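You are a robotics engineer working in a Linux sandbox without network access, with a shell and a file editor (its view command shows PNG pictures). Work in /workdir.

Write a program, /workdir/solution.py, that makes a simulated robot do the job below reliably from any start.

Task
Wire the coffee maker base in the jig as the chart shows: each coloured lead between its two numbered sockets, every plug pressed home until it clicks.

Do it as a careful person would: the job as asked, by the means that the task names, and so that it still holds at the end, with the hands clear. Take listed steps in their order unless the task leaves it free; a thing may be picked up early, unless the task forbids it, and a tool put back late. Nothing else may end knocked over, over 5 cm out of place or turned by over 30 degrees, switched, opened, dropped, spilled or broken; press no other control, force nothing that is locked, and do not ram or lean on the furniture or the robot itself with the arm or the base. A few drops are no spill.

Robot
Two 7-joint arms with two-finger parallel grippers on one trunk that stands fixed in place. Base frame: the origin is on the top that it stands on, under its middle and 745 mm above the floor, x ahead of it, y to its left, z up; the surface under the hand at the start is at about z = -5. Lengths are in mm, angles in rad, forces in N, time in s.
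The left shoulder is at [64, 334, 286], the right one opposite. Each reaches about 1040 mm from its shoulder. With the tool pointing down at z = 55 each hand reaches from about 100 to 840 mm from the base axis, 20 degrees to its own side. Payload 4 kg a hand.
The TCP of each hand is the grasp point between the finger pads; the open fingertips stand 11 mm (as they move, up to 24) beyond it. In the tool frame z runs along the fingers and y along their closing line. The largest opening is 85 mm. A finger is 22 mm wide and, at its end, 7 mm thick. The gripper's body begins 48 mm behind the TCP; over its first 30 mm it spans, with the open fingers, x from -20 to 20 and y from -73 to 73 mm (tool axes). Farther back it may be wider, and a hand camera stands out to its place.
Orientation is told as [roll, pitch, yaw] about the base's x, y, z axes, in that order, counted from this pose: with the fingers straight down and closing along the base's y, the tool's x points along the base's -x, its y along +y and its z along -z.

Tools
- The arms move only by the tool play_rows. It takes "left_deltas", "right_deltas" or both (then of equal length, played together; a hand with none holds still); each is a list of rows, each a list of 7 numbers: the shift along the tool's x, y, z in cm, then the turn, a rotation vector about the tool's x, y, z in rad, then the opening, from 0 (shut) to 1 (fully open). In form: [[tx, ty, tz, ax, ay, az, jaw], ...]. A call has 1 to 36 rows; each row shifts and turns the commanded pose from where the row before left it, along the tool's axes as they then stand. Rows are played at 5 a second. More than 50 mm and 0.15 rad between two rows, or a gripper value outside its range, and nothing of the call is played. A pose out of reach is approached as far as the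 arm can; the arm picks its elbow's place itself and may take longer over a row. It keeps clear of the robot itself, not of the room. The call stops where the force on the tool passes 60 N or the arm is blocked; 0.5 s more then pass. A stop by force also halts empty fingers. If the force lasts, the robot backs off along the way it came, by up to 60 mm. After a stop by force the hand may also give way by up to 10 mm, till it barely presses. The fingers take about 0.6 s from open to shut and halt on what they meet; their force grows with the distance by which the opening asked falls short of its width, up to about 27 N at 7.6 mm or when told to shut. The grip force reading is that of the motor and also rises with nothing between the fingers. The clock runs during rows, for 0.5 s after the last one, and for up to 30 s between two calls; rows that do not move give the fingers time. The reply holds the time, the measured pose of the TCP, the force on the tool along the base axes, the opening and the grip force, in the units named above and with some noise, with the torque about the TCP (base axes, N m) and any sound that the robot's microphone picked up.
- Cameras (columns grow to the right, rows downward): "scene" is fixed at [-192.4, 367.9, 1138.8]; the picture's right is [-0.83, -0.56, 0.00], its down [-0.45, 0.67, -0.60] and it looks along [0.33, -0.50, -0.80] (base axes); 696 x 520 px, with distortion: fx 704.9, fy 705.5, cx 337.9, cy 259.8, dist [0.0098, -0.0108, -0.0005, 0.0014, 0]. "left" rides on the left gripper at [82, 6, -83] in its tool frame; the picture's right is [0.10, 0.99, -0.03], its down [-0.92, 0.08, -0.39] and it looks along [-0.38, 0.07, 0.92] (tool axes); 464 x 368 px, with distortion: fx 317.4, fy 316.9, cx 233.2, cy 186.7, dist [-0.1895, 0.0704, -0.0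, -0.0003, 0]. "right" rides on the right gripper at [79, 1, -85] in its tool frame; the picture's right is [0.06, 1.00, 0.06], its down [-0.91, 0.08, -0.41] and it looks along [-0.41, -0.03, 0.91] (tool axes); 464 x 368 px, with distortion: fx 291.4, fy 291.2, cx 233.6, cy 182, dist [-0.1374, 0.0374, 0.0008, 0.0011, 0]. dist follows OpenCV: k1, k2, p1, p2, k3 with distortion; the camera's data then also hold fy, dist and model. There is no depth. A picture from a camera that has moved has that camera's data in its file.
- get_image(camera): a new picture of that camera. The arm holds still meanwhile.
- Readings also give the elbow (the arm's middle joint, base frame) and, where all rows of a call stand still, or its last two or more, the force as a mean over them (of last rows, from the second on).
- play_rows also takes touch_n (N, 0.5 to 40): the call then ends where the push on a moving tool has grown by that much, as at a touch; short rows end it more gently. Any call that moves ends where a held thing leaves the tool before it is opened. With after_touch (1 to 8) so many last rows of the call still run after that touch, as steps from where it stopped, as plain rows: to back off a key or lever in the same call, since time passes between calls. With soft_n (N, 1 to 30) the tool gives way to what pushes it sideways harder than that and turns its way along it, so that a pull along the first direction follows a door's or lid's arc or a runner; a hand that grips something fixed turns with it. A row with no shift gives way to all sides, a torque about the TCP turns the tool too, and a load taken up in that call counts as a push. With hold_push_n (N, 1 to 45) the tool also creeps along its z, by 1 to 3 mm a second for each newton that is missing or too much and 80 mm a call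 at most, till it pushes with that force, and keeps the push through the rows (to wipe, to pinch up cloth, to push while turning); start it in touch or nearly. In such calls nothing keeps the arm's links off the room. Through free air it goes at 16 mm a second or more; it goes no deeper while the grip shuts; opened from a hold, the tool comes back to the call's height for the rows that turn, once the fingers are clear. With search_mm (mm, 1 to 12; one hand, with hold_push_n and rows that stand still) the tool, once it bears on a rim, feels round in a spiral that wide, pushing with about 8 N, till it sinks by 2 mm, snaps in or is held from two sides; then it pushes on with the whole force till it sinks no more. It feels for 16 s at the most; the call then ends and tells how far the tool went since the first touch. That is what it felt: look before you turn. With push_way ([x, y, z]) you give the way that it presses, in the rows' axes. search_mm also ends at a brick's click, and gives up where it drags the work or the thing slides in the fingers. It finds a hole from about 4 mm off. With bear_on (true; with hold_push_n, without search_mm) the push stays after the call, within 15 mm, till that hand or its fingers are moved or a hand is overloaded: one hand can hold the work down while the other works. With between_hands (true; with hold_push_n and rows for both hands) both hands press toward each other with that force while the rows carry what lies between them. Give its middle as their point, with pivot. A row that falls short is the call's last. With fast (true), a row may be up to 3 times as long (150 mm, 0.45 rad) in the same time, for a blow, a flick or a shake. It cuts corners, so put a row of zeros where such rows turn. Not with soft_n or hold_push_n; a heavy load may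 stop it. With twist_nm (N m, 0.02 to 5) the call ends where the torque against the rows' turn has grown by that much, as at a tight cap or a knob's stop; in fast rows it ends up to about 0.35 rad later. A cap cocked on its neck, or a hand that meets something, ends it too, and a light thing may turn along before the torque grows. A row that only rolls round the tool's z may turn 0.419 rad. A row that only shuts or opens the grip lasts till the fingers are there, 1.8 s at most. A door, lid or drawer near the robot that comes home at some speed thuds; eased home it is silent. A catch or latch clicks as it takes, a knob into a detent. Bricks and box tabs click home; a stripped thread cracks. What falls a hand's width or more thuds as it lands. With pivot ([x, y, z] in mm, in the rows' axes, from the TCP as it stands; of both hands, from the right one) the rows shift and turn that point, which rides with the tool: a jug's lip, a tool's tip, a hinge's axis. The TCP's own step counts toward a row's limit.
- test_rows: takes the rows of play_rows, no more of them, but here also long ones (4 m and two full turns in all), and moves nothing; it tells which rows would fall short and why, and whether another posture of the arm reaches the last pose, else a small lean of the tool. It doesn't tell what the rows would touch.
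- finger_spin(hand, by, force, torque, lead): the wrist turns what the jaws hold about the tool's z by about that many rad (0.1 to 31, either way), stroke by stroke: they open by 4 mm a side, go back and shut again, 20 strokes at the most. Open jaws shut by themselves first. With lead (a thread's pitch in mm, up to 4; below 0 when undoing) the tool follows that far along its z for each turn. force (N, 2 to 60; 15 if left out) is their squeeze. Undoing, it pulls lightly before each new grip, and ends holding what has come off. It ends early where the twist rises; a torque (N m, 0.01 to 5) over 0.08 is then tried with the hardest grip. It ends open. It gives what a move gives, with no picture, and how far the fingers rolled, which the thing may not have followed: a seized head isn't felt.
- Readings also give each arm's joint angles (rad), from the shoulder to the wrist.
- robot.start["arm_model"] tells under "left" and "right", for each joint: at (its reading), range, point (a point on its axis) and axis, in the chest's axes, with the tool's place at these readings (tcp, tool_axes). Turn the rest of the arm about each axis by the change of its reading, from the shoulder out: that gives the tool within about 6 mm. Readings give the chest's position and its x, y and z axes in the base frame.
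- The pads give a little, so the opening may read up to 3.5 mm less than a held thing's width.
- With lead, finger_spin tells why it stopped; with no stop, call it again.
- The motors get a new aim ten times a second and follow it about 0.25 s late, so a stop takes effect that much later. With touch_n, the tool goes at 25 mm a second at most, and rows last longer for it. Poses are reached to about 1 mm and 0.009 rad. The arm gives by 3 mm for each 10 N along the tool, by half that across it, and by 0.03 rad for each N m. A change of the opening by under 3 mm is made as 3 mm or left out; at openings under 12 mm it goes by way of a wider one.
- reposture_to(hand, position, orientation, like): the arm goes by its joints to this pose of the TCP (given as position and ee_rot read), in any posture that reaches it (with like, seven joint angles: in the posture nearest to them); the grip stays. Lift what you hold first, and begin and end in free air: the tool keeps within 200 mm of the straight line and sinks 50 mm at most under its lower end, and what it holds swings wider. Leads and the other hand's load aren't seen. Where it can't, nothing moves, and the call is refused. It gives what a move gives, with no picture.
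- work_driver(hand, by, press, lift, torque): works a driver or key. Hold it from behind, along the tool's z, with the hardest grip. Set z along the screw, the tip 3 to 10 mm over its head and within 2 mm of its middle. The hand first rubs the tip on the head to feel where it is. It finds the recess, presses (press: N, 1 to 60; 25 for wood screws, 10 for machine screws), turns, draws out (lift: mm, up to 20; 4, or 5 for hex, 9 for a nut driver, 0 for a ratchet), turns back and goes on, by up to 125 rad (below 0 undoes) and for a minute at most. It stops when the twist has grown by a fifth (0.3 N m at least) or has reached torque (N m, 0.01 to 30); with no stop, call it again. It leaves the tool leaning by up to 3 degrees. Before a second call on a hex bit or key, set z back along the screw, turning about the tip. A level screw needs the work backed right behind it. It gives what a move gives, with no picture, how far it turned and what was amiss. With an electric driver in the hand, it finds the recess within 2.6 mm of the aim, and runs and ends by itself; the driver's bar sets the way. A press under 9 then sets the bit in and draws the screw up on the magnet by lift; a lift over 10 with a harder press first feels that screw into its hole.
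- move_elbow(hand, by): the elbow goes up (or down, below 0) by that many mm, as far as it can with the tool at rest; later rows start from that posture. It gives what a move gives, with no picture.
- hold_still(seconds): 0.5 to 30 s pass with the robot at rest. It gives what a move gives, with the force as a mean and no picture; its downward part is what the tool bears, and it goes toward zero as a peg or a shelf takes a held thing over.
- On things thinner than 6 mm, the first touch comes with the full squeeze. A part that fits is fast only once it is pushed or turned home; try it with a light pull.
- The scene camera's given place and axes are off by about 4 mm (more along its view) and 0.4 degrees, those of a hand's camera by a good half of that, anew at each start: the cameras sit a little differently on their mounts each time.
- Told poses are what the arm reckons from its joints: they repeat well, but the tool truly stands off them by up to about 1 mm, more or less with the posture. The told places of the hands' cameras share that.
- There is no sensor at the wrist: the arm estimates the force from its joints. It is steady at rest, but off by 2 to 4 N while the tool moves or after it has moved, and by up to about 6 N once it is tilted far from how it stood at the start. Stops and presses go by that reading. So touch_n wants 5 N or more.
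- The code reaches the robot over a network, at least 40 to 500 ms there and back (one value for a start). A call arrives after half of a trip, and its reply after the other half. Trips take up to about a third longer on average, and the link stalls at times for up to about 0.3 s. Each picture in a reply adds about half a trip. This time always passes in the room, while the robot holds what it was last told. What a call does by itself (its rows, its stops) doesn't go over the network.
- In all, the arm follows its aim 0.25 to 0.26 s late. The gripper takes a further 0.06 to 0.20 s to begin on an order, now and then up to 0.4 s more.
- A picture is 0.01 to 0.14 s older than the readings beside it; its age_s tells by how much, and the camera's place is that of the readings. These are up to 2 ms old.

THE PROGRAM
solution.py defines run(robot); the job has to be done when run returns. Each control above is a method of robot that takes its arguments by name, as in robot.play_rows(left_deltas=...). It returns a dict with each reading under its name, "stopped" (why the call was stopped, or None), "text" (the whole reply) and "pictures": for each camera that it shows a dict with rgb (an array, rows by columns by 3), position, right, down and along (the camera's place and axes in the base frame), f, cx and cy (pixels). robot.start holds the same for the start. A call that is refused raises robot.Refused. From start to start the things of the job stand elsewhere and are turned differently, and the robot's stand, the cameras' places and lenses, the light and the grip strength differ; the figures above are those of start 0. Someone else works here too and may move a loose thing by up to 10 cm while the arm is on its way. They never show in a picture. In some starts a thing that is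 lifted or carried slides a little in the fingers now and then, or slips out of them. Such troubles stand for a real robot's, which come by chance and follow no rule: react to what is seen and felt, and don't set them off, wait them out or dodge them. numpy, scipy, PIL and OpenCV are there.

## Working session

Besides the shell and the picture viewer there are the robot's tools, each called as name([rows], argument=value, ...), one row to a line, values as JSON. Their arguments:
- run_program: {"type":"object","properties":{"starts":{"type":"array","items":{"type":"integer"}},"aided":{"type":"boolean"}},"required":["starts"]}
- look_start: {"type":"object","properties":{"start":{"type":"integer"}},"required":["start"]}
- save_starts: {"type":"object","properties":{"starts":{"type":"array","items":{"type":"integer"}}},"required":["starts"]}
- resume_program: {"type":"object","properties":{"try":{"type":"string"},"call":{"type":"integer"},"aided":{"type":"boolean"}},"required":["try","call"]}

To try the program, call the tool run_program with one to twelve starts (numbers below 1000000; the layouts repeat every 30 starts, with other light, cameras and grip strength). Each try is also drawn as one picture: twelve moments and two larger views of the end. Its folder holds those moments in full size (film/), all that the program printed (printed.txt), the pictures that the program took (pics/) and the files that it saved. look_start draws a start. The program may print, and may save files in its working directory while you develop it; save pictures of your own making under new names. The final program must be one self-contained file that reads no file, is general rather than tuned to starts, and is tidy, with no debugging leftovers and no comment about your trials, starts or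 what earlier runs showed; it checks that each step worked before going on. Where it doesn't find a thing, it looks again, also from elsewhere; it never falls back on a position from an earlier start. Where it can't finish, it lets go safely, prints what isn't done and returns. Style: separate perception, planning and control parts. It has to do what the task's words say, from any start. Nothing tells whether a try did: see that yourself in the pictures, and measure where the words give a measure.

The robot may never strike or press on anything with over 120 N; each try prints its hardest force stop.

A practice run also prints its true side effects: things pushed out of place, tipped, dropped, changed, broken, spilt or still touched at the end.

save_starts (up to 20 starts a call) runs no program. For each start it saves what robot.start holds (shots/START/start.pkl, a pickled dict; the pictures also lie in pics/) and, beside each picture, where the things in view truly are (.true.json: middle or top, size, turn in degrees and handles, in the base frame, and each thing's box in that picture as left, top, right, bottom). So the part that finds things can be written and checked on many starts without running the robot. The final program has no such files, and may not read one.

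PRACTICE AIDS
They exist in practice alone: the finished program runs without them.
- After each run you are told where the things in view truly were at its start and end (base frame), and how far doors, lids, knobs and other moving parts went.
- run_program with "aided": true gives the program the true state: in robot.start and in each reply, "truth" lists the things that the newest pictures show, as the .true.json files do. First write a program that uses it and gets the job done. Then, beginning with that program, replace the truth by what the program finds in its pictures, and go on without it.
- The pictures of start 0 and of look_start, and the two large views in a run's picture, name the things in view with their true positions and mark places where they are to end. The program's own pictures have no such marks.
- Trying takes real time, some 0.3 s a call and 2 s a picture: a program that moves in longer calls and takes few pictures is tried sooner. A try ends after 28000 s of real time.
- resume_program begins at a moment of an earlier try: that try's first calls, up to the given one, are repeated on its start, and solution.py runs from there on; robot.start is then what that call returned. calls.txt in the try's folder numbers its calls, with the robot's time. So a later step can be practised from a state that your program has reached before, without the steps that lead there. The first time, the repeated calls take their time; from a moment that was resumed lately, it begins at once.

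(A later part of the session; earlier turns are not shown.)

```bash
cd /workdir && cat src/00_head.py src/10_geometry.py src/20_models.py src/30_view.py src/31_colours.py
```

```text
"""Wires the coffee maker base in its jig as the chart shows.

Lengths are in mm, angles in rad and forces in N; places are in the base frame
unless a name says otherwise.
"""

import functools
import itertools
import re
from dataclasses import dataclass

import cv2
import numpy as np
from scipy import ndimage
from scipy.optimize import least_squares, linear_sum_assignment
from scipy.spatial.transform import Rotation

# =============================================================================
# Geometry
# =============================================================================

UP = np.array([0.0, 0.0, 1.0])
TOOL_DOWN = np.diag([-1.0, 1.0, -1.0])
CORNERS = np.array(list(itertools.product((-1.0, 1.0), repeat=3)))


def norm(v):
    return np.linalg.norm(v, axis=-1)


def unit(v):
    v = np.asarray(v, float)
    return v / np.maximum(norm(v), 1e-9)[..., None]


def wrap(angle):
    return (angle + np.pi) % (2 * np.pi) - np.pi


def rot(vector):
    """The rotation matrices of any array of rotation vectors."""
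    cross, angle = np.cross(np.eye(3), unit(vector)[..., None, :]), norm(vector)[..., None, None]
    return np.eye(3) + np.sin(angle) * cross + (1 - np.cos(angle)) * cross @ cross


def rot_z(angle):
    return rot(np.multiply.outer(angle, UP))


def rot_vector(matrix):
    return Rotation.from_matrix(matrix).as_rotvec()


def swing(a, b):
    """The smallest rotation that takes the unit vector a to b."""
    axis = np.cross(a, b)
    angle = np.arctan2(norm(axis), np.sum(np.multiply(a, b), -1))
    return rot(unit(axis) * np.asarray(angle)[..., None])


def heading(v):
    return np.arctan2(v[..., 1], v[..., 0])


def level(angle):
    """The level unit vector with this heading."""
    return np.stack([np.cos(angle), np.sin(angle), np.zeros_like(angle)], -1)


def placed(points, p, R):
    """Points given in a frame, for many places p and axes R of that frame."""
    return points @ np.swapaxes(R, -1, -2) + p[..., None, :]


class Pose:
    """A rigid frame: origin p, and its axes as the columns of R."""

    def __init__(self, p=(0.0, 0.0, 0.0), R=None):
        self.p = np.array(p, float)
        self.R = np.eye(3) if R is None else np.array(R, float)

    def __matmul__(self, other):
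        return Pose(self.p + self.R @ other.p, self.R @ other.R)

    def inverse(self):
        return Pose(-self.R.T @ self.p, self.R.T)

    def outward(self, points):
        return np.asarray(points, float) @ self.R.T + self.p

    def inward(self, points):
        return (np.asarray(points, float) - self.p) @ self.R

    def shifted(self, by):
        return Pose(self.p + by, self.R)

    def nudged(self, twist):
        """Shifted by twist[:3] and turned by twist[3:], both in its own axes."""
        return self @ Pose(twist[:3], rot(twist[3:6]))

    def angle_to(self, other):
        return float(norm(rot_vector(self.R.T @ other.R)))


class Box:
    """A solid box, given by two opposite corners in a frame."""

    def __init__(self, frame, low, high):
        low, high = np.asarray(low, float), np.asarray(high, float)
        self.pose = Pose(frame.outward((low + high) / 2), frame.R)
        self.half = np.abs(high - low) / 2

    def distance(self, points):
        """Signed distance of points from the surface."""
        q = np.abs(self.pose.inward(points)) - self.half
        return norm(np.maximum(q, 0)) + np.minimum(q.max(-1), 0)

    def hides(self, eye, points, grown=0.0):
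        """Whether the box lies between the eye and each point."""
        start = self.pose.inward(eye)
        way = self.pose.inward(points) - start
        way = np.where(np.abs(way) < 1e-9, 1e-9, way)
        a, b = (-self.half - grown - start) / way, (self.half + grown - start) / way
        enter, leave = np.minimum(a, b).max(-1), np.maximum(a, b).min(-1)
        return (enter < leave) & (enter < 1) & (leave > 0)


class Rod:
    """A solid capsule between two points."""

    def __init__(self, a, b, radius):
        self.a, self.way, self.radius = np.asarray(a, float), np.subtract(b, a), radius

    def distance(self, points):
        along = np.clip((points - self.a) @ self.way / max(self.way @ self.way, 1e-9), 0, 1)
        return norm(points - self.a - along[..., None] * self.way) - self.radius


# =============================================================================
# Models: the shapes of the parts at their nominal size, and of the robot
# =============================================================================

# The jig's frame lies on the bench under its middle, with x from its front to its back.
SOCKET_TOP = 46.0
SOCKET_RADIUS = 3.6
CATCH, FUNNEL, FUNNEL_SLOPE = 0.8, 2.9, 0.65  # how far off a pin still goes into a hole, or into its bevelled mouth
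SOCKETS = {1: (-45, 80), 2: (0, 80), 3: (-52, 15), 4: (-52, -25),
           5: (-30, -82), 6: (35, -82), 7: (45, 80), 8: (10, -5)}
JIG_PARTS = [  # paint, low corner, high corner
    ("steel", (-100, -130, -20), (100, 130, 10)),
    ("black", (-80, -110, 0), (80, 110, 14)),
    *[("black", (s * 76, -110, 0), (s * 80, 110, 40)) for s in (-1, 1)],
    *[("black", (-80, s * 106, 0), (80, s * 110, 40)) for s in (-1, 1)],
    ("steel", (-26, -50, 0), (50, 26, 27)),
    ("white", (-64, 68, 0), (64, 104, 46)),
    ("white", (-56, -100, 0), (-18, -69, 46)),
    ("white", (23, -100, 0), (61, -69, 46)),
    ("red", (-75, -50, 14), (-40, 40, 46)),
    ("brass", (-1, -30, 16), (22, 6, 46)),
    *[("blue", (s * 74, t * 48, 10), (s * 98, t * 72, 48)) for s in (-1, 1) for t in (-1, 1)],
]
PAINTS = {"bench": (105, 125, 135), "steel": (130, 132, 135), "black": (35, 35, 35), "white": (206, 203, 191),
          "red": (140, 45, 50), "brass": (150, 125, 70), "blue": (55, 100, 170)}
RACK_OFFSET = 175.0
RACK_HALF = np.array([95.0, 15.0, 16.0])
RACK_HOLES = (-72.0, -27.0, 27.0, 72.0)
LEAD_AREA = np.array([300.0, 400.0, 100.0])  # how far from the jig's middle the leads are looked for

# A plug's frame lies where the pin leaves the body, with z away from the pin and y along the sleeve.
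BODY_HALF = np.array([7.0, 7.0, 10.0])
BODY_MIDDLE = np.array([0.0, 0.0, 10.0])
BODY_CORE, BODY_ROUNDING = np.array([4.1, 4.1, 7.65]), 2.9  # its outline is that of this box, grown by this much
PIN_LENGTH = 10.0
SLEEVE_END = np.array([0.0, 15.0, 8.0])
SLEEVE_RADIUS = 3.1
CORD_RADIUS, CORD_LENGTH = 1.6, 280.0
LEAD_COLOURS = {"brown": (110, 58, 35), "red": (185, 32, 32), "blue": (35, 80, 185), "green": (40, 145, 55)}
LEAD_KEYS = {  # the mix of channels that brings the colour out, its least value, the hues, the least saturation
    "brown": ((1, -1, 0), 15, (2, 33), 0.2), "red": ((1, -1, 0), 28, (-25, 8.5), 0.36),
    "blue": ((-0.3, -0.7, 1), 30, (205, 240), 0.36), "green": ((-0.5, 1, -0.5), 20, (105, 150), 0.28)}
LOOK_ALIKES = {"brown": ("red", "brass"), "red": ("red",), "blue": ("blue",), "green": ()}

# The chart's frame lies in its face, at the middle of its lower edge, with x up the slope and y to the left.
CHART_WIDTH, CHART_LENGTH, CHART_SLOPE = 420.0, 300.0, np.radians(62.0)
PLAN_ORIGIN, PLAN_SCALE, PLAN_DOT = np.array([137.0, 63.0]), 1.235, 14.5
CHART_BANNERS = [(x, -145.0) for x in (227.0, 172.5, 118.0, 63.5)]

FINGER_HALF_WIDTH = 11.0
HAND_BALLS = np.array(  # x, y, z, radius in the tool frame: knuckles, palm, wrist, cameras
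    [(0, s * y, z, r) for s in (-1, 1) for y, z, r in ((26, -30, 17), (37, -45, 20), (50, -66, 21), (18, -66, 24))]
    + [(0, 0, z, 42) for z in (-105, -135, -165, -200, -235)] + [(0, 0, -275, 48), (0, 0, -310, 55)]
    + [(80, 0, -97, 28), (55, 0, -114, 16), (-46, 0, -92, 22), (-46, 0, -112, 22)]
    + [(56, y, -160, 24) for y in (-28, 0, 28)], float)
COLUMN_RADIUS = 52.0
MAST = [Rod((0, 0, 0), (0, 0, 90), 62), Rod((0, 0, 125), (60, 0, 125), 40), Rod((20, 0, 130), (-60, 0, 700), 28)]


def fingertip_reach(opening):
    """How far the fingertips stand beyond the TCP."""
    return np.sqrt(57.15 ** 2 - (opening / 2 - 5.0) ** 2) - 33.0


def finger_boxes(tool, opening):
    tip, pad = fingertip_reach(opening), opening / 2
    parts = [(11, 0, 7, -6, 0), (11, 0, 13.5, -38, -5), (14, 0, 17, -44, -36), (18, 0, 30, -60, -42),
             (20, -3, 45, -80, -55)]
    return [Box(tool, (-x, side * (pad + y0), tip + z0), (x, side * (pad + y1), tip + z1))
            for side in (-1, 1) for x, y0, y1, z0, z1 in parts]


def finger_points(shut, wide):
    """Points on the space that the fingers sweep between two openings, in the tool frame."""
    tip, inner, outer = fingertip_reach(shut), shut / 2, wide / 2
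    points = [(x, y, 0) for x in np.linspace(-11, 11, 7) for y in (inner, (inner + outer + 7) / 2, outer + 7)]
    points += [(x, y, -back) for x in (-11, 11) for y in (inner, outer + 7) for back in (3, 6, 10, 15, 21, 28, 36)]
    points += [(x, outer + 13.5, -back) for x in (-9, -3, 3, 9) for back in (5, 10, 16, 24, 34)]
    points = np.array(points) + (0, 0, tip)
    return np.r_[points, points * (1, -1, 1)]


class Jig:
    """The coffee maker base in its jig, with the two lead racks beside it."""

    def __init__(self, state):
        self.state = np.array(state, float)
        self.pose, self.scale = Pose(state[:3], rot_z(state[3])), float(state[4])
        self.bench = float(state[2])

    def socket(self, number):
        return self.pose.outward(self.scale * np.array([*SOCKETS[number], SOCKET_TOP]))

    def rack_holes(self):
        return self.pose.outward([(x * self.scale, side * RACK_OFFSET, RACK_HALF[2] * self.scale)
                                  for side in (-1, 1) for x in RACK_HOLES])

    def holes(self):
        return np.r_[self.rack_holes(), [self.socket(number) for number in SOCKETS]]

    def parts(self):
        """Pairs of paint and box."""
        parts = [(paint, Box(self.pose, np.multiply(low, self.scale), np.multiply(high, self.scale)))
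                 for paint, low, high in JIG_PARTS]
        half = RACK_HALF * self.scale
        return parts + [("white", Box(self.pose @ Pose((0, side * RACK_OFFSET, 0)), -half, half)) for side in (-1, 1)]

    def hides(self, eye, points, grown=0.0):
        return np.any([box.hides(eye, points, grown) for _, box in self.parts], 0)

    def distance(self, points):
        """Distance from the jig, the racks and the bench."""
        return np.min([box.distance(points) for _, box in self.parts] + [points[..., 2] - self.bench], 0)


@dataclass
class Chart:
    pose: Pose
    scale: float
    wiring: dict  # colour: its two socket numbers, in the order of the chart's list

    def box(self):
        half, length = CHART_WIDTH * self.scale / 2 + 10, CHART_LENGTH * self.scale + 10
        return Box(self.pose, (-80, -half, -120), (length, half, 6))


@dataclass(eq=False)
class Plug:
    colour: str
    pose: Pose
    scale: float
    socket: int = 0  # the socket that it is home in
    winding: float = 0.0  # grows as it turns; its mate's, less this, is how far the untwisted cord turns on its way
    racked: int = 0  # how often it has been stood up in a rack
    laid: tuple = ()  # the places where it has been laid down

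    def at(self, points):
        return self.pose.outward(np.multiply(points, self.scale))

    @property
    def middle(self):
        return self.at(BODY_MIDDLE)

    @property
    def width(self):
        return 2 * BODY_HALF[0] * self.scale

    @property
    def heading(self):
        """Where its sleeve points, once it is stood up by the shortest way."""
        return heading(swing(self.pose.R[:, 2], UP) @ self.pose.R[:, 1])

    @property
    def tilt(self):
        return np.arccos(np.clip(self.pose.R[2, 2], -1, 1))

    def move_to(self, pose):
        before, self.pose = self.heading, pose
        self.winding += wrap(self.heading - before)

    def stands_in(self, holes):
        return self.tilt < 0.2 and norm(holes - self.pose.p).min() < 5

    def body(self):
        return Box(self.pose, (BODY_MIDDLE - BODY_HALF) * self.scale, (BODY_MIDDLE + BODY_HALF) * self.scale)

    def sleeve(self):
        return Rod(self.at(SLEEVE_END * (1, 0.5, 1)), self.at(SLEEVE_END * (1, 1.3, 1)), SLEEVE_RADIUS * self.scale)


# =============================================================================
# Perception
# =============================================================================

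class Mount:
    """How a hand camera truly sits, as a twist away from its told place, and how it shows colours."""

    def __init__(self):
        self.twist = np.zeros(6)
        self.doubt = np.inf
        self.cast, self.hue_shift = np.ones(3), 0.0


class View:
    """One picture of a hand camera, with the hand's state when it was taken."""

    def __init__(self, picture, mount, tool, opening):
        self.rgb = np.ascontiguousarray(picture["rgb"], np.uint8)
        self.size = np.array(self.rgb.shape[1::-1])
        self.focal = np.array([picture["f"], picture.get("fy", picture["f"])], float)
        self.centre = np.array([picture["cx"], picture["cy"]], float)
        self.lens = np.array(picture.get("dist", np.zeros(5)), float)
        u, _, v = np.linalg.svd(np.array([picture[k] for k in ("right", "down", "along")], float).T)
        self.told = Pose(picture["position"], u @ v)
        self.mount, self.tool, self.opening = mount, tool, opening
        self.sockets, self.covers = {}, {}
        self.update()

    def update(self):
        """Takes over the newest estimate of the mount."""
        self.pose = self.told.nudged(self.mount.twist)
        self.__dict__.pop("unhidden", None)

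    def pixels(self, local):
        """Pixels of points in the camera's own frame."""
        k1, k2, p1, p2, k3 = self.lens
        flat = np.clip(local[..., :2] / np.maximum(local[..., 2:], 1e-3), -1.5, 1.5)
        x, y = flat[..., 0], flat[..., 1]
        r2 = x * x + y * y
        gain = 1 + r2 * (k1 + r2 * (k2 + r2 * k3))
        bent = np.stack([x * gain + 2 * p1 * x * y + p2 * (r2 + 2 * x * x),
                         y * gain + 2 * p2 * x * y + p1 * (r2 + 2 * y * y)], -1)
        return np.where(r2[..., None] < 1.7, bent, 2 * flat) * self.focal + self.centre

    def project(self, points):
        return self.pixels(self.pose.inward(points))

    def rays(self, pixels):
        flat = ((np.asarray(pixels, float) - self.centre) / self.focal).reshape(-1, 1, 2)
        flat = cv2.undistortPointsIter(flat, np.eye(3), self.lens, None, None, (3, 30, 1e-8))
        local = np.c_[flat.reshape(-1, 2), np.ones(len(flat))]
        return unit(local @ self.pose.R.T).reshape(np.shape(pixels)[:-1] + (3,))

    def on_plane(self, pixels, point, normal=UP):
        rays = self.rays(pixels)
        return self.pose.p + rays * (np.dot(point - self.pose.p, normal) / (rays @ normal))[..., None]

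    def mm_per_pixel(self, point):
        return norm(point - self.pose.p) / self.focal[0]

    def silhouette(self, boxes, grown):
        mask = np.zeros(self.rgb.shape[:2], np.float32)
        for box in boxes:
            outline = self.project(box.pose.outward(CORNERS * (box.half + grown)))
            cv2.fillConvexPoly(mask, cv2.convexHull(np.round(outline).astype(np.int32)), 1)
        return mask

    def unhidden(self):
        """1 where the hand's own fingers don't cover the picture."""
        return 1 - self.silhouette(finger_boxes(self.tool, self.opening), 0.7)

    def shows(self, points):
        return sample(self.unhidden, self.project(points)) > 0.99


def sample(image, pixels):
    """Interpolated values of an image; 0 outside it."""
    flat = np.asarray(pixels, np.float32).reshape(-1, 2)
    grid = np.resize(flat, (len(flat) // 512 + 1, 512, 2))
    values = cv2.remap(image, grid, None, cv2.INTER_LINEAR)
    values = values.reshape((-1,) + image.shape[2:])[:len(flat)]
    return values.reshape(np.shape(pixels)[:-1] + image.shape[2:])


def plane_grid(frame, half_x, half_y, step):
    """Points of a frame's x-y plane: rows along y, columns along x."""
    x, y = np.meshgrid(*(step * np.arange(-round(h / step), round(h / step) + 1) for h in (half_x, half_y)))
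    return frame.outward(np.stack([x, y, np.zeros_like(x)], -1))


def hue_of(rgb):
    """Hue in degrees, from -60 to 300."""
    return (cv2.cvtColor(np.float32(rgb), cv2.COLOR_RGB2HSV)[..., 0] + 60) % 360 - 60


def disc(radius):
    return cv2.getStructuringElement(cv2.MORPH_ELLIPSE, (2 * radius + 1,) * 2)


def balance_colours(views, jig):
    """Sets one camera's colour cast from the jig's white parts, and its hue shift from the green lead."""
    mount, whites, greens = views[0].mount, [], []
    tops = np.concatenate([box.pose.outward(plane_grid(Pose(UP), 0.7, 0.7, 0.2).reshape(-1, 3) * box.half)
                           for paint, box in jig.parts if paint == "white"])
    for view in views:
        colours = sample(view.rgb, view.project(tops))[view.shows(tops) & ~jig.hides(view.pose.p, tops + UP)]
        whites.extend(colours[(colours.max(1) < 250) & (colours.min(1) > 70)] / np.array(PAINTS["white"]))
    if len(whites) > 30:
        cast = np.median(unit(whites), 0)
        mount.cast = cast / cast.mean()
    for view in views:
        colours = sample(view.rgb, view.project(plane_grid(jig.pose.shifted(20 * UP), 110, 260, 2.0))) / mount.cast
        greens.extend(hue_of(colours)[colours[..., 1] - colours[..., ::2].max(-1) > 40])
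    if len(greens) > 30:
        mount.hue_shift = float(np.clip(np.median(greens) - 128, -8, 8))


def lead_cover(view, colour):
    """How much of each pixel has a lead's colour, from 0 to 1."""
    if colour not in view.covers:
        weights, least, (low, high), saturation = LEAD_KEYS[colour]
        image = cv2.GaussianBlur(np.float32(view.rgb / view.mount.cast), (0, 0), 0.6)
        depth = image @ np.float32(weights)
        hue = hue_of(image) - view.mount.hue_shift
        tinted = (depth > least) & (hue > low) & (hue < high)
        sure = tinted & (np.ptp(image, axis=-1) > saturation * image.max(-1))
        sure = np.uint8(sure & (cv2.blur(np.float32(sure), (3, 3)) > 0.3))
        glare = np.uint8(tinted & (sure == 0)) & cv2.morphologyEx(sure, cv2.MORPH_CLOSE, disc(14))
        sure |= cv2.dilate(cv2.erode(glare, disc(2)), disc(4)) & glare
        if colour == "brown":
            sure[cv2.dilate(lead_cover(view, "red"), disc(2)) > 0.5] = 0
        full = cv2.dilate(depth * sure, disc(2))
        none = np.minimum(cv2.erode(depth, disc(3)), 0.5 * least)
        cover = np.clip((depth - none) / np.maximum(full - none, 1), 0, 1) * (full > 0)
        view.covers[colour] = np.float32(np.maximum(cover, cv2.erode(sure, disc(2))))
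    return view.covers[colour]


def look_alikes(view, jig, colour):
    """1 where the jig's own parts have a lead's colour."""
    return view.silhouette([box for paint, box in jig.parts if paint in LOOK_ALIKES[colour]], 1.5)
```

```bash
cd /workdir && cat src/35_plugs.py src/36_held.py src/50_motion.py
```

```text
PLUG_BALLS = np.array(  # x, y, z, radius: they fill a plug's corners and its sleeve
    [(*corner, BODY_ROUNDING) for corner in BODY_MIDDLE + CORNERS * BODY_CORE]
    + [(0, y, SLEEVE_END[2], r) for y, r in ((9.5, SLEEVE_RADIUS), (12.5, SLEEVE_RADIUS - 0.4))])


def plug_spots(view, jig, colour):
    """Pixels at the middles of the patches of a colour that could be plugs."""
    mask = np.uint8(lead_cover(view, colour) * (1 - look_alikes(view, jig, colour)) > 0.5)
    depth = cv2.GaussianBlur(cv2.distanceTransform(mask, cv2.DIST_L2, 5), (0, 0), 1.5)
    rows, cols = np.nonzero((depth > 1.8) & (depth == cv2.dilate(depth, disc(4))))
    spots, widths = [], []
    for i in np.argsort(-depth[rows, cols]):
        pixel, width = np.array([cols[i], rows[i]], float), depth[rows[i], cols[i]] + 1.5
        place = view.on_plane(pixel, jig.pose.p + 25 * UP)
        alone = all(norm(pixel - other) > 1.6 * size for other, size in widths)
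        widths.append((pixel, width))
        if alone and 3.8 < width * view.mm_per_pixel(place) < 16 and np.all(np.abs(jig.pose.inward(place)) < LEAD_AREA):
            spots.append(pixel)
    return spots


def crossing(eyes, rays):
    """The point nearest to some lines of sight, and its largest distance from them."""
    across = np.eye(3) - np.einsum("ni,nj->nij", rays, rays)
    point = np.linalg.lstsq(across.sum(0), np.einsum("nij,nj->i", across, eyes), rcond=None)[0]
    return point, norm(np.einsum("nij,nj->ni", across, point - eyes)).max()


class Outline:
    """What one picture shows of a plug near a place: lines of sight along its edge, and room for its body."""

    STEP, HALF = 0.5, 27.0

    def __init__(self, view, jig, colour, middle):
        self.eye, self.range = view.pose.p, norm(middle - view.pose.p)
        self.frame = Pose(middle, swing(view.pose.R[:, 2], unit(middle - self.eye)) @ view.pose.R)
        self.noise = 0.2 + 0.4 * view.mm_per_pixel(middle)
        grid = plane_grid(self.frame, self.HALF, self.HALF, self.STEP)
        pixels, rays = view.project(grid), unit(grid - self.eye)
        cover = sample(lead_cover(view, colour), pixels)
        strange = np.max([lead_cover(view, other) * (1 - look_alikes(view, jig, other))
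                          for other in LEAD_COLOURS if other != colour], 0)
        unknown = ((sample(view.unhidden, pixels) < 0.99) | (sample(strange, pixels) > 0.5)
                   | jig.hides(self.eye, grid - 11 * rays, 0.5))
        alike = sample(look_alikes(view, jig, colour), pixels) > 0
        self.seen = 1 - unknown[norm(grid - middle) < 12].mean()
        room = (cover > 0.5) | unknown | alike
        self.room = np.float32(ndimage.distance_transform_edt(room) - ndimage.distance_transform_edt(~room)) * self.STEP
        near_thick = cv2.dilate(np.uint8(self.room > 2.7), disc(11)) > 0
        usable = (cv2.dilate(np.uint8(unknown | alike), disc(2)) == 0) & (norm(grid - middle) < 20) & near_thick
        edges = []
        for a, b in ((np.s_[1:], np.s_[:-1]), (np.s_[:, 1:], np.s_[:, :-1])):
            edge = ((cover[a] > 0.5) != (cover[b] > 0.5)) & usable[a]
            part = (0.5 - cover[a][edge]) / (cover[b][edge] - cover[a][edge])
            edges.append(rays[a][edge] + part[:, None] * (rays[b][edge] - rays[a][edge]))
        self.rays = np.random.default_rng(0).permutation(unit(np.concatenate(edges)))

    def edge_gaps(self, p, R, scale, count):
        """By how much the lines of sight pass the surface of a plug, for many places p of its middle and axes R."""
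        way = self.rays[:count] @ R
        eye = (self.eye - p)[:, None] @ R / scale
        near = eye - way * np.sum(eye * way, -1, keepdims=True)
        corners = CORNERS * BODY_CORE
        corner = corners[np.argmax(2 * near @ corners.T + (way @ corners.T) ** 2, -1)]
        normals = unit(np.concatenate([np.cross(way[..., None, :], np.eye(3)), (
            near - corner + way * np.sum(corner * way, -1, keepdims=True))[..., None, :]], -2))
        body = (np.abs(np.sum(normals * near[..., None, :], -1)) - np.abs(normals) @ BODY_CORE).max(-1) - BODY_ROUNDING
        root = near - (SLEEVE_END - BODY_MIDDLE)[2] * (UP - way * way[..., 2:])
        axis = (0, 1, 0) - way * way[..., 1:2]
        along = root[..., 1] / np.maximum(axis[..., 1], 1e-6)
        sleeve = norm(root - np.clip(along, 0, SLEEVE_END[1] - 1.5)[..., None] * axis) - SLEEVE_RADIUS
        return np.minimum(body, sleeve) * scale

    def overhangs(self, p, R, scale):
        """How far parts of such plugs would stand out of the patch of their colour."""
        local = self.frame.inward(placed((PLUG_BALLS[:, :3] - BODY_MIDDLE) * scale, p, R))
        flat = np.clip(local[..., :2] * self.range / (self.range + local[..., 2:]), -self.HALF, self.HALF)
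        return np.maximum(0, PLUG_BALLS[:, 3] * scale - sample(self.room, (flat + self.HALF) / self.STEP) - self.noise)


def refine_poses(outlines, p, R, scale, count, widths, prior=None):
    """Improves many guesses of a plug's middle p and axes R at once. Returns them with their misfits, best first.

    An edge that is off by much more than the width of its round counts as belonging to something else.
    """
    def errors(p, R):
        edges = np.concatenate([o.edge_gaps(p, R, scale, count) / o.noise for o in outlines], -1)
        hard = [o.overhangs(p, R, scale) / o.noise * np.sqrt(count / 60) for o in outlines]
        return np.concatenate([edges, *hard] + ([prior(p, R)] if prior else []), -1), edges.shape[1]

    def moved(p, R, step):
        return p + step[..., :3], rot(step[..., 3:] / 10) @ R

    for width in widths:
        error, edges = errors(p, R)
        slopes = np.stack([(errors(*moved(p, R, 0.1 * step))[0] - error) / 0.1 for step in np.eye(6)], 1)
        weights = np.concatenate([1 / (1 + (error[:, :edges] / width) ** 2) ** 2,
                                  1 / np.sqrt(1 + (error[:, edges:] / width) ** 2)], -1)[:, None]
        curvature = (slopes * weights) @ np.swapaxes(slopes, 1, 2) + 2 * np.eye(6)
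        p, R = moved(p, R, np.clip(-np.linalg.solve(curvature, (slopes * weights) @ error[..., None])[..., 0], -4, 4))
    error, edges = errors(p, R)
    misfit = (np.sum(error[:, :edges] ** 2 / (error[:, :edges] ** 2 + 2), -1)
              + np.sum(np.sqrt(1 + error[:, edges:] ** 2) - 1, -1)) / max(edges, 1)
    order = np.argsort(misfit)
    return p[order], R[order], misfit[order]


def staying(frame, shift, turn):
    """The prior that a plug's middle and axes are those of a frame, to within a shift and a turn along its axes."""
    return lambda p, R: 3 * np.concatenate([frame.inward(p) / shift, rot_vector(frame.R.T @ R) / turn], -1)


def plug_at(colour, middle, R, scale):
    return Plug(colour, Pose(middle - R @ BODY_MIDDLE * scale, R), scale)


@dataclass
class Sighting:
    plug: Plug
    misfit: float  # about the share of the edges round it that it leaves unexplained
    lead: float  # by how much the next best way to lie fits worse
    views: float  # how many unhidden views that amounts to

    @property
    def sure(self):
        return self.misfit < 0.4 and self.lead > 0.06 and self.views > (1.5 if self.lead >= 1 else 2.4)


def fit_plug(views, jig, colour, middle):
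    """The sighting of a plug near a place, however it lies; or None."""
    outlines = [Outline(view, jig, colour, middle) for view in views]
    outlines = [outline for outline in outlines if len(outline.rays) > 40]
    if len(outlines) < 2:
        return None
    solid = np.r_[PLUG_BALLS[:, :3], [-(PIN_LENGTH - 3) * UP]] - BODY_MIDDLE

    def sunk(p, R):
        points = placed(solid * jig.scale, p, R)
        free = norm(points[:, -1, None, :2] - jig.holes()[:, :2]).min(-1) < 4
        depths = np.maximum(0, -jig.distance(points))
        depths[free, -1] = 0
        return 1.5 * depths

    R = Rotation.create_group("I").as_matrix()
    p, R, _ = refine_poses(outlines, np.tile(middle, (len(R), 1)), R, jig.scale, 30, (9, 8, 7, 6, 5, 4, 3, 3))
    R = np.concatenate([R[:6], R[0] @ Rotation.create_group("O").as_matrix()])
    p = np.concatenate([p[:6], np.tile(p[0], (24, 1))])
    p, R, _ = refine_poses(outlines, p, R, jig.scale, 60, (6, 5, 4, 3, 2, 2))
    p, R, misfit = refine_poses(outlines, p[:12], R[:12], jig.scale, 200, (2, 2, 2), sunk)
    lead = min(misfit[R[:, :, 2] @ R[0][:, 2] < 0.9], default=1.0) - misfit[0]
    seats = jig.holes() + BODY_MIDDLE * jig.scale
    seat = seats[norm(seats - p[0]).argmin()]
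    if norm(seat - p[0]) < 3.5 and abs(R[0][2, 2]) > 0.97:
        upright = rot_z(heading(R[0][:, 1]) - np.pi / 2)
        seated = refine_poses(outlines, seat[None], upright[None], jig.scale, 200, (3, 2, 2),
                              staying(Pose(seat, upright), (1.0, 1.0, 0.05), (0.002, 0.002, 1.0)))
        if seated[2][0] < misfit[0] + 0.1:
            (p, R, misfit), lead = seated, 1.0
    return Sighting(plug_at(colour, p[0], R[0], jig.scale), misfit[0], lead, sum(o.seen for o in outlines))


def follow_plug(view, jig, plug, shift, turn):
    """A known plug as one more picture shows it, if it has shifted and turned by about so much; or None."""
    outline = Outline(view, jig, plug.colour, plug.middle)
    if len(outline.rays) < 25:
        return None
    p, R, misfit = refine_poses([outline], plug.middle[None], plug.pose.R[None], plug.scale, 200, (8, 6, 4, 3, 2, 2),
                                staying(Pose(plug.middle, plug.pose.R), shift, turn))
    return Sighting(plug_at(plug.colour, p[0], R[0], plug.scale), misfit[0], 0.0, outline.seen)


def still_home(views, jig, plug):
    """Whether the pictures show a plug's colour over its socket, and not the bare socket."""
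    top = plug.at(2 * BODY_MIDDLE + CORNERS * (4, 4, 0))
    shares = [sample(np.maximum(lead_cover(view, plug.colour), look_alikes(view, jig, plug.colour)),
                     view.project(top)).mean() for view in views if view.shows(top).all()]
    bare = [find_socket(view, jig.socket(plug.socket), jig.scale, 1.5) is not None for view in views]
    return max(shares, default=1) > 0.5 and sum(bare) < 2


def find_plugs(views, jig, colour, near, within):
    """The sightings of the plugs of one colour round a place, from pictures taken from different sides; best first."""
    sights = [[(view.pose.p, ray) for ray in (view.rays(spot) for spot in plug_spots(view, jig, colour))]
              for view in views]
    places = []
    for first, second in itertools.combinations(sights, 2):
        for pair in itertools.product(first, second):
            eyes, rays = map(np.array, zip(*pair))
            place, gap = crossing(eyes, rays)
            if gap < 3 and norm(rays[0] - rays[1]) > 0.25 and norm(place - near) < within and jig.distance(place) > -1:
                places.append(place)
    fits = []
    while places:
        close = norm(np.array(places)[:, None] - places) < 12
        group = close[close.sum(0).argmax()]
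        fits.append(fit_plug(views, jig, colour, np.mean(np.array(places)[group], 0)))
        places = list(np.array(places)[~group])
    return sorted((fit for fit in fits if fit), key=lambda fit: fit.misfit)


EDGE_BLUR = 0.5  # how much larger than it is a plug shows from so near


def held_offset(view, jig, plug):
    """By how much a plug between the fingers shows beyond where it is thought to be; None if its edge isn't seen.

    The camera only tells this across its line of sight, so that direction is returned too.
    """
    closing = view.tool.R[:, 1]
    corners = plug.at(BODY_MIDDLE + CORNERS * BODY_CORE)
    corners -= np.outer((corners - plug.middle) @ closing, closing)
    edge = plug.middle
    for _ in range(2):
        across = unit(np.cross(closing, edge - view.pose.p))
        edge = corners[np.argmax(corners @ across)] + across * BODY_ROUNDING * plug.scale
    steps = np.arange(-5, 10, 0.1)
    columns = np.array([-4.4, -4.0, -3.6, 3.6, 4.0, 4.4]) * plug.scale
    pixels = view.project(edge + steps[:, None] * across + columns[:, None, None] * closing)
    covered = sample(lead_cover(view, plug.colour), pixels) > 0.5
    ends = [steps[line.argmin()] for line in covered if line[0] and not line.all()]
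    if len(ends) < 4 or np.ptp(np.percentile(ends, (25, 75))) > 0.8:
        return None
    offset = float(np.median(ends))
    if sample(look_alikes(view, jig, plug.colour), view.project(edge + offset * across)) > 0:
        return None
    return offset - EDGE_BLUR, across


def trace_cord(views, jig, plug, length):
    """Points along a plug's cord from its sleeve on, as far as the pictures show it."""
    step, kept = 4.0, 120
    kicks = np.array(list(itertools.product((-0.3, -0.12, 0, 0.12, 0.3), repeat=2)))
    ridges = [cv2.GaussianBlur(lead_cover(view, plug.colour), (0, 0), 1.1 / view.mm_per_pixel(plug.middle))
              for view in views]
    clear = [view.unhidden * (1 - look_alikes(view, jig, plug.colour)) for view in views]
    ways = unit(np.c_[4 * kicks, np.ones(len(kicks))]) @ swing(UP, plug.pose.R[:, 1]).T
    paths, costs = np.tile(plug.at(SLEEVE_END), (len(ways), 1, 1)), 2 * np.sum(kicks ** 2, -1, keepdims=True)
    for _ in range(int(length / step)):
        turned = unit(np.c_[kicks, np.ones(len(kicks))] @ np.swapaxes(swing(UP, ways), 1, 2))
        points = paths[:, -1:] + step * turned
        misses = [np.where((sample(mask, view.project(points)) < 0.99) | jig.hides(view.pose.p, points + UP), 0.4,
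                           1 - np.minimum(1, sample(ridge, view.project(points)) / 0.85))
                  for view, ridge, mask in zip(views, ridges, clear)]
        cost = (np.mean(misses, 0) + 1.5 * np.sum(kicks ** 2, -1)
                + 0.3 * np.maximum(0, CORD_RADIUS - 0.3 - jig.distance(points)))
        order = np.argsort(costs.sum(1, keepdims=True) + cost, None)[:8 * kept]
        cells = np.c_[points.reshape(-1, 3)[order] / 0.5, turned.reshape(-1, 3)[order] / 0.2].round()
        path, kick = np.unravel_index(order[np.sort(np.unique(cells, axis=0, return_index=True)[1])[:kept]], cost.shape)
        paths = np.concatenate([paths[path], points[path, kick, None]], 1)
        ways, costs = turned[path, kick], np.c_[costs[path], cost[path, kick]]
    lost = np.flatnonzero(np.convolve(costs[0], np.ones(3) / 3, "valid") > 0.55)
    return paths[0, :max(lost[0], 1)] if len(lost) else paths[0]


def cord_points(views, jig, plugs):
    """The places at which three pictures agree that there is a cord, and no other one denies it."""
    solids = [plug.body() for plug in plugs]
    heights = jig.pose.p + np.arange(1.5, 90, 1.5)[:, None] * UP
    found = [np.zeros((0, 3))]
    for colour in LEAD_COLOURS:
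        clear = [view.unhidden * (1 - look_alikes(view, jig, colour)) * (1 - view.silhouette(solids, 1.0))
                 for view in views]
        covers = [lead_cover(view, colour) * mask for view, mask in zip(views, clear)]
        for source, cover in zip(views[:-2], covers):
            pixels = np.argwhere(cover > 0.7)[::2, ::-1]
            if len(pixels):
                pixels = pixels[np.all(np.abs(jig.pose.inward(source.on_plane(pixels, jig.pose.p))) < LEAD_AREA, -1)]
            if len(pixels):
                points = np.concatenate([source.on_plane(pixels, height) for height in heights])
                hits = np.array([sample(cover, view.project(points)) > 0.5 for view, cover in zip(views, covers)])
                points, hits = points[hits.sum(0) >= 3], hits[:, hits.sum(0) >= 3]
                denied = [(sample(mask, view.project(points)) > 0.99) & ~jig.hides(view.pose.p, points + UP) & ~hit
                          for view, mask, hit in zip(views, clear, hits)]
                found.append(points[~np.any(denied, 0) & (jig.distance(points) > 0)])
    return np.unique(np.round(np.concatenate(found) / 1.5), axis=0) * 1.5


# =============================================================================
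# Planning
# =============================================================================

TRAVEL_HEIGHT = 95.0  # of the fingertips over the bench: above plugs and cords


class Reach:
    """What one arm can do, judged from the place of its wrist with the elbow up. Takes many poses at once."""

    def __init__(self, model, chest):
        points = chest.outward(model["point"])
        self.shoulder = np.array([*points[0, :2], points[1, 2]])
        self.upper, self.fore = norm(points[3] - points[1]), norm(points[5] - points[3])
        self.hand = norm(chest.outward(model["tcp"]) - points[5])
        self.near, self.far = (self.span(bend) for bend in (model["range"][3][1], 0.25))
        self.max_bend, self.max_spin = model["range"][5][1], model["range"][6][1]
        self.turn_sign = float(np.sign(model["axis"][0][2]))
        self.spin_sign = np.sign(np.dot(model["axis"][6], model["tool_axes"][2]))

    def span(self, bend):
        return np.sqrt(self.upper ** 2 + self.fore ** 2 + 2 * self.upper * self.fore * np.cos(bend))

    def wrist(self, p, pointing):
        return p - self.hand * pointing

    def elbow(self, wrist):
        span = np.clip(norm(wrist - self.shoulder), self.near, self.far)[..., None]
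        out = unit(wrist - self.shoulder)
        along = (self.upper ** 2 - self.fore ** 2 + span ** 2) / (2 * span)
        return self.shoulder + along * out + np.sqrt(self.upper ** 2 - along ** 2) * unit(UP - out * out[..., 2:])

    def neutral(self, p, pointing):
        """The tool's axes with the last joint at the middle of its range."""
        return swing(-UP, pointing) @ rot_z(heading(self.wrist(p, pointing) - self.shoulder) + np.pi) @ TOOL_DOWN

    def spin(self, p, R):
        local = np.swapaxes(self.neutral(p, R[..., 2]), -1, -2) @ R
        return np.arctan2(local[..., 1, 0], local[..., 0, 0])

    def turn(self, start_p, start_R, p, R):
        """How far the tool turns about the vertical between two poses, with the last joint within its range."""
        ends = [heading(self.wrist(p, R[..., 2]) - self.shoulder) - self.spin(p, R)
                for p, R in ((start_p, start_R), (p, R))]
        return ends[1] - ends[0]

    def slack(self, p, R):
        """Roughly how many mm a pose lies within the arm's limits."""
        wrist = self.wrist(p, R[..., 2])
        span = norm(wrist - self.shoulder)
        bend = np.arccos(np.clip(np.sum(unit(wrist - self.elbow(wrist)) * R[..., 2], -1), -1, 1))
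        return np.min([span - self.near, self.far - span, norm((wrist - self.shoulder)[..., :2]) - 190,
                       wrist[..., 0] - self.shoulder[0] + 60, 200 * (self.max_bend - bend),
                       100 * (self.max_spin - 0.1 - np.abs(self.spin(p, R)))], 0)

    def fold(self, p, pointing):
        """How far the hand is bent down and inward from the forearm; below 0 the wrist flips over."""
        wrist = self.wrist(p, pointing)
        inward = unit(np.cross(np.cross(UP, wrist - self.shoulder), wrist - self.elbow(wrist)))
        return np.sum(inward * pointing, -1)

    def lean(self, p, pointing):
        """The nearest way to point that keeps the wrist within reach."""
        for _ in range(12):
            out = self.wrist(p, pointing) - self.shoulder
            pointing = unit(p - self.shoulder - unit(out) * np.clip(norm(out), self.near + 8, self.far)[..., None])
        return pointing


class Space:
    """The solid things that one arm has to keep clear of."""

    def __init__(self, reach, bench, work, room):
        self.reach, self.bench, self.work, self.room = reach, bench, work, room

    def distance(self, points):
        """Distance from the nearest solid; true up to 60 mm."""
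        flat = points.reshape(-1, 3)
        best = flat[:, 2] - self.bench
        for solids, chosen in ((self.work, np.flatnonzero(best < 140)), (self.room, np.arange(len(flat)))):
            if len(chosen):
                part = flat[chosen]
                middle = part.mean(0)
                extent = norm(part - middle).max() + 60
                for solid in solids:
                    if solid.distance(middle) < extent:
                        best[chosen] = np.minimum(best[chosen], solid.distance(part))
        return best.reshape(points.shape[:-1])

    def clearance(self, p, R):
        """Free space round the hand, behind the fingers, and round the forearm."""
        wrist = self.reach.wrist(p, R[..., 2])[..., None, :]
        forearm = wrist + (self.reach.elbow(wrist) - wrist) * np.array([[0.25], [0.5], [0.75], [1.0]])
        centres = np.concatenate([placed(HAND_BALLS[:, :3], p, R), forearm], -2)
        return (self.distance(centres) - np.r_[HAND_BALLS[:, 3], [50.0] * 4]).min(-1)

    def headroom(self, p, R, opening):
        """How far the whole hand is over the travel height."""
        fingers = placed(finger_points(opening, opening), p, R)[..., 2].min(-1)
        hand = (placed(HAND_BALLS[:, :3], p, R)[..., 2] - HAND_BALLS[:, 3]).min(-1)
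        return np.minimum(fingers, hand) - self.bench - TRAVEL_HEIGHT

    def travel_clearance(self, p, R, opening):
        tips = np.array([(0, side * (opening / 2 + 4), fingertip_reach(opening) - 8) for side in (-1, 1)])
        return np.minimum(self.clearance(p, R), self.distance(placed(tips, p, R)).min(-1) - 15)

    def above(self, pose, opening, extra=0.0):
        """The pose lifted to the travel height."""
        return pose.shifted(UP * max(0.0, extra - self.headroom(pose.p, pose.R, opening)))


def routes(space, start, spin, goal, opening, extra=0.0, turn=None):
    """Ways through free air from start to goal, the best first: pairs of poses and the last joint's final spin.

    With turn, only ways that turn the tool about the vertical by that much are given.
    """
    reach = space.reach
    first = spin + wrap(reach.spin(start.p, start.R) - spin)
    last = reach.spin(goal.p, goal.R)
    needed = min(8.0, *(space.travel_clearance(end.p, end.R, opening) - 2 for end in (start, goal)))
    tilt = rot_vector(swing(start.R[:, 2], goal.R[:, 2]))
    for final in (last, last - np.copysign(2 * np.pi, last)):
        if abs(final) > reach.max_spin + 0.6:
            continue
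        for back, up in ((0, 0), (30, 20), (-30, 20), (70, 40), (-70, 40), (120, 80), (-120, 80), (40, 200)):
            length = norm(goal.p - start.p) + 2 * np.hypot(back, up)
            t = np.linspace(0, 1, int(max(length / 25, (abs(final - first) + norm(tilt)) / 0.2)) + 2)[:, None]
            p = start.p + t * (goal.p - start.p) + np.sin(np.pi * t) * (-back, 0, up)
            pointing = reach.lean(p, rot(t * tilt) @ start.R[:, 2])
            R = reach.neutral(p, pointing) @ rot_z(first + t[:, 0] * (final - first))
            R[0], R[-1] = start.R, goal.R
            p[1:-1, 2] += np.maximum(0, extra - space.headroom(p, R, opening))[1:-1]
            if turn is not None and abs(rot_vector(R[1:] @ np.swapaxes(R[:-1], 1, 2))[:, 2].sum() - turn) > np.pi:
                break
            if space.travel_clearance(p, R, opening).min() >= needed:
                yield [Pose(*pair) for pair in zip(p[1:], R[1:])], final
                break


def viewpoints(space, jig, start, spin, view, target, ranges, earlier, opening, turned=False):
    """Tool poses from which the hand's camera sees a target, the best first.

    They are near the start and look from other sides than the earlier views did; with turned,
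    they also differ from these in the tool's axes, which shows how the camera is mounted.
    """
    camera = view.tool.inverse() @ view.pose
    leans = [np.eye(3)] + [rot(tilt * level(way)) for tilt in (0.3, 0.55) for way in np.arange(8) * np.pi / 4]
    axes = (np.array(leans)[:, None] @ rot_z(np.arange(12) * np.pi / 6) @ TOOL_DOWN).reshape(-1, 3, 3)
    axes = np.r_[axes, [start.R]]
    sights = [(0, -0.1, 1)] if turned else [(0, 0, 1), (0, -0.28, 1), (-0.35, -0.1, 1), (0.35, -0.1, 1)]
    spots = camera.outward(np.concatenate([unit(sights) * distance for distance in ranges]))
    R = np.repeat(axes, len(spots), 0)
    p = target - (spots @ np.swapaxes(axes, 1, 2)).reshape(-1, 3)
    keep = (space.reach.slack(p, R) > 12) & (space.headroom(p, R, opening) > 0)
    p, R = p[keep], R[keep]
    eye = p + R @ camera.p
    sight = unit(eye - target)
    around = target + 8 * level(np.arange(8) * np.pi / 4) + 4 * UP
    cost = (norm(p - start.p) / 250 + np.abs(space.reach.spin(p, R) - spin) * 0.35
            + norm(R[..., 2] - start.R[:, 2]) * 0.5 + (1 + R[:, 2, 2]) * 3 + norm(eye - target) / 70
            + 12 * np.maximum(0, 0.75 - sight[:, 2]) + 10 * jig.hides(eye[:, None], around[None]).mean(-1)
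            + np.maximum(0, 40 - space.reach.slack(p, R)) / 40)
    for other in earlier:
        cost += 4 * np.maximum(0, 1 - norm(sight - unit(other.pose.p - target)) / 0.8) ** 1.5
        if turned:
            cost += 5 * np.maximum(0, 1 - norm(R[..., 0] - other.tool.R[:, 0]) / 1.5)
    if not earlier:
        cost += 8 * (1 - sight[:, 2])
    cost[space.travel_clearance(p, R, opening) < 18] = np.inf
    while len(cost) and np.isfinite(cost.min()):
        best = cost.argmin()
        yield Pose(p[best], R[best])
        cost[(norm(p - p[best]) < 60) & (norm((R - R[best]).reshape(-1, 9)) < 0.6)] = np.inf
```

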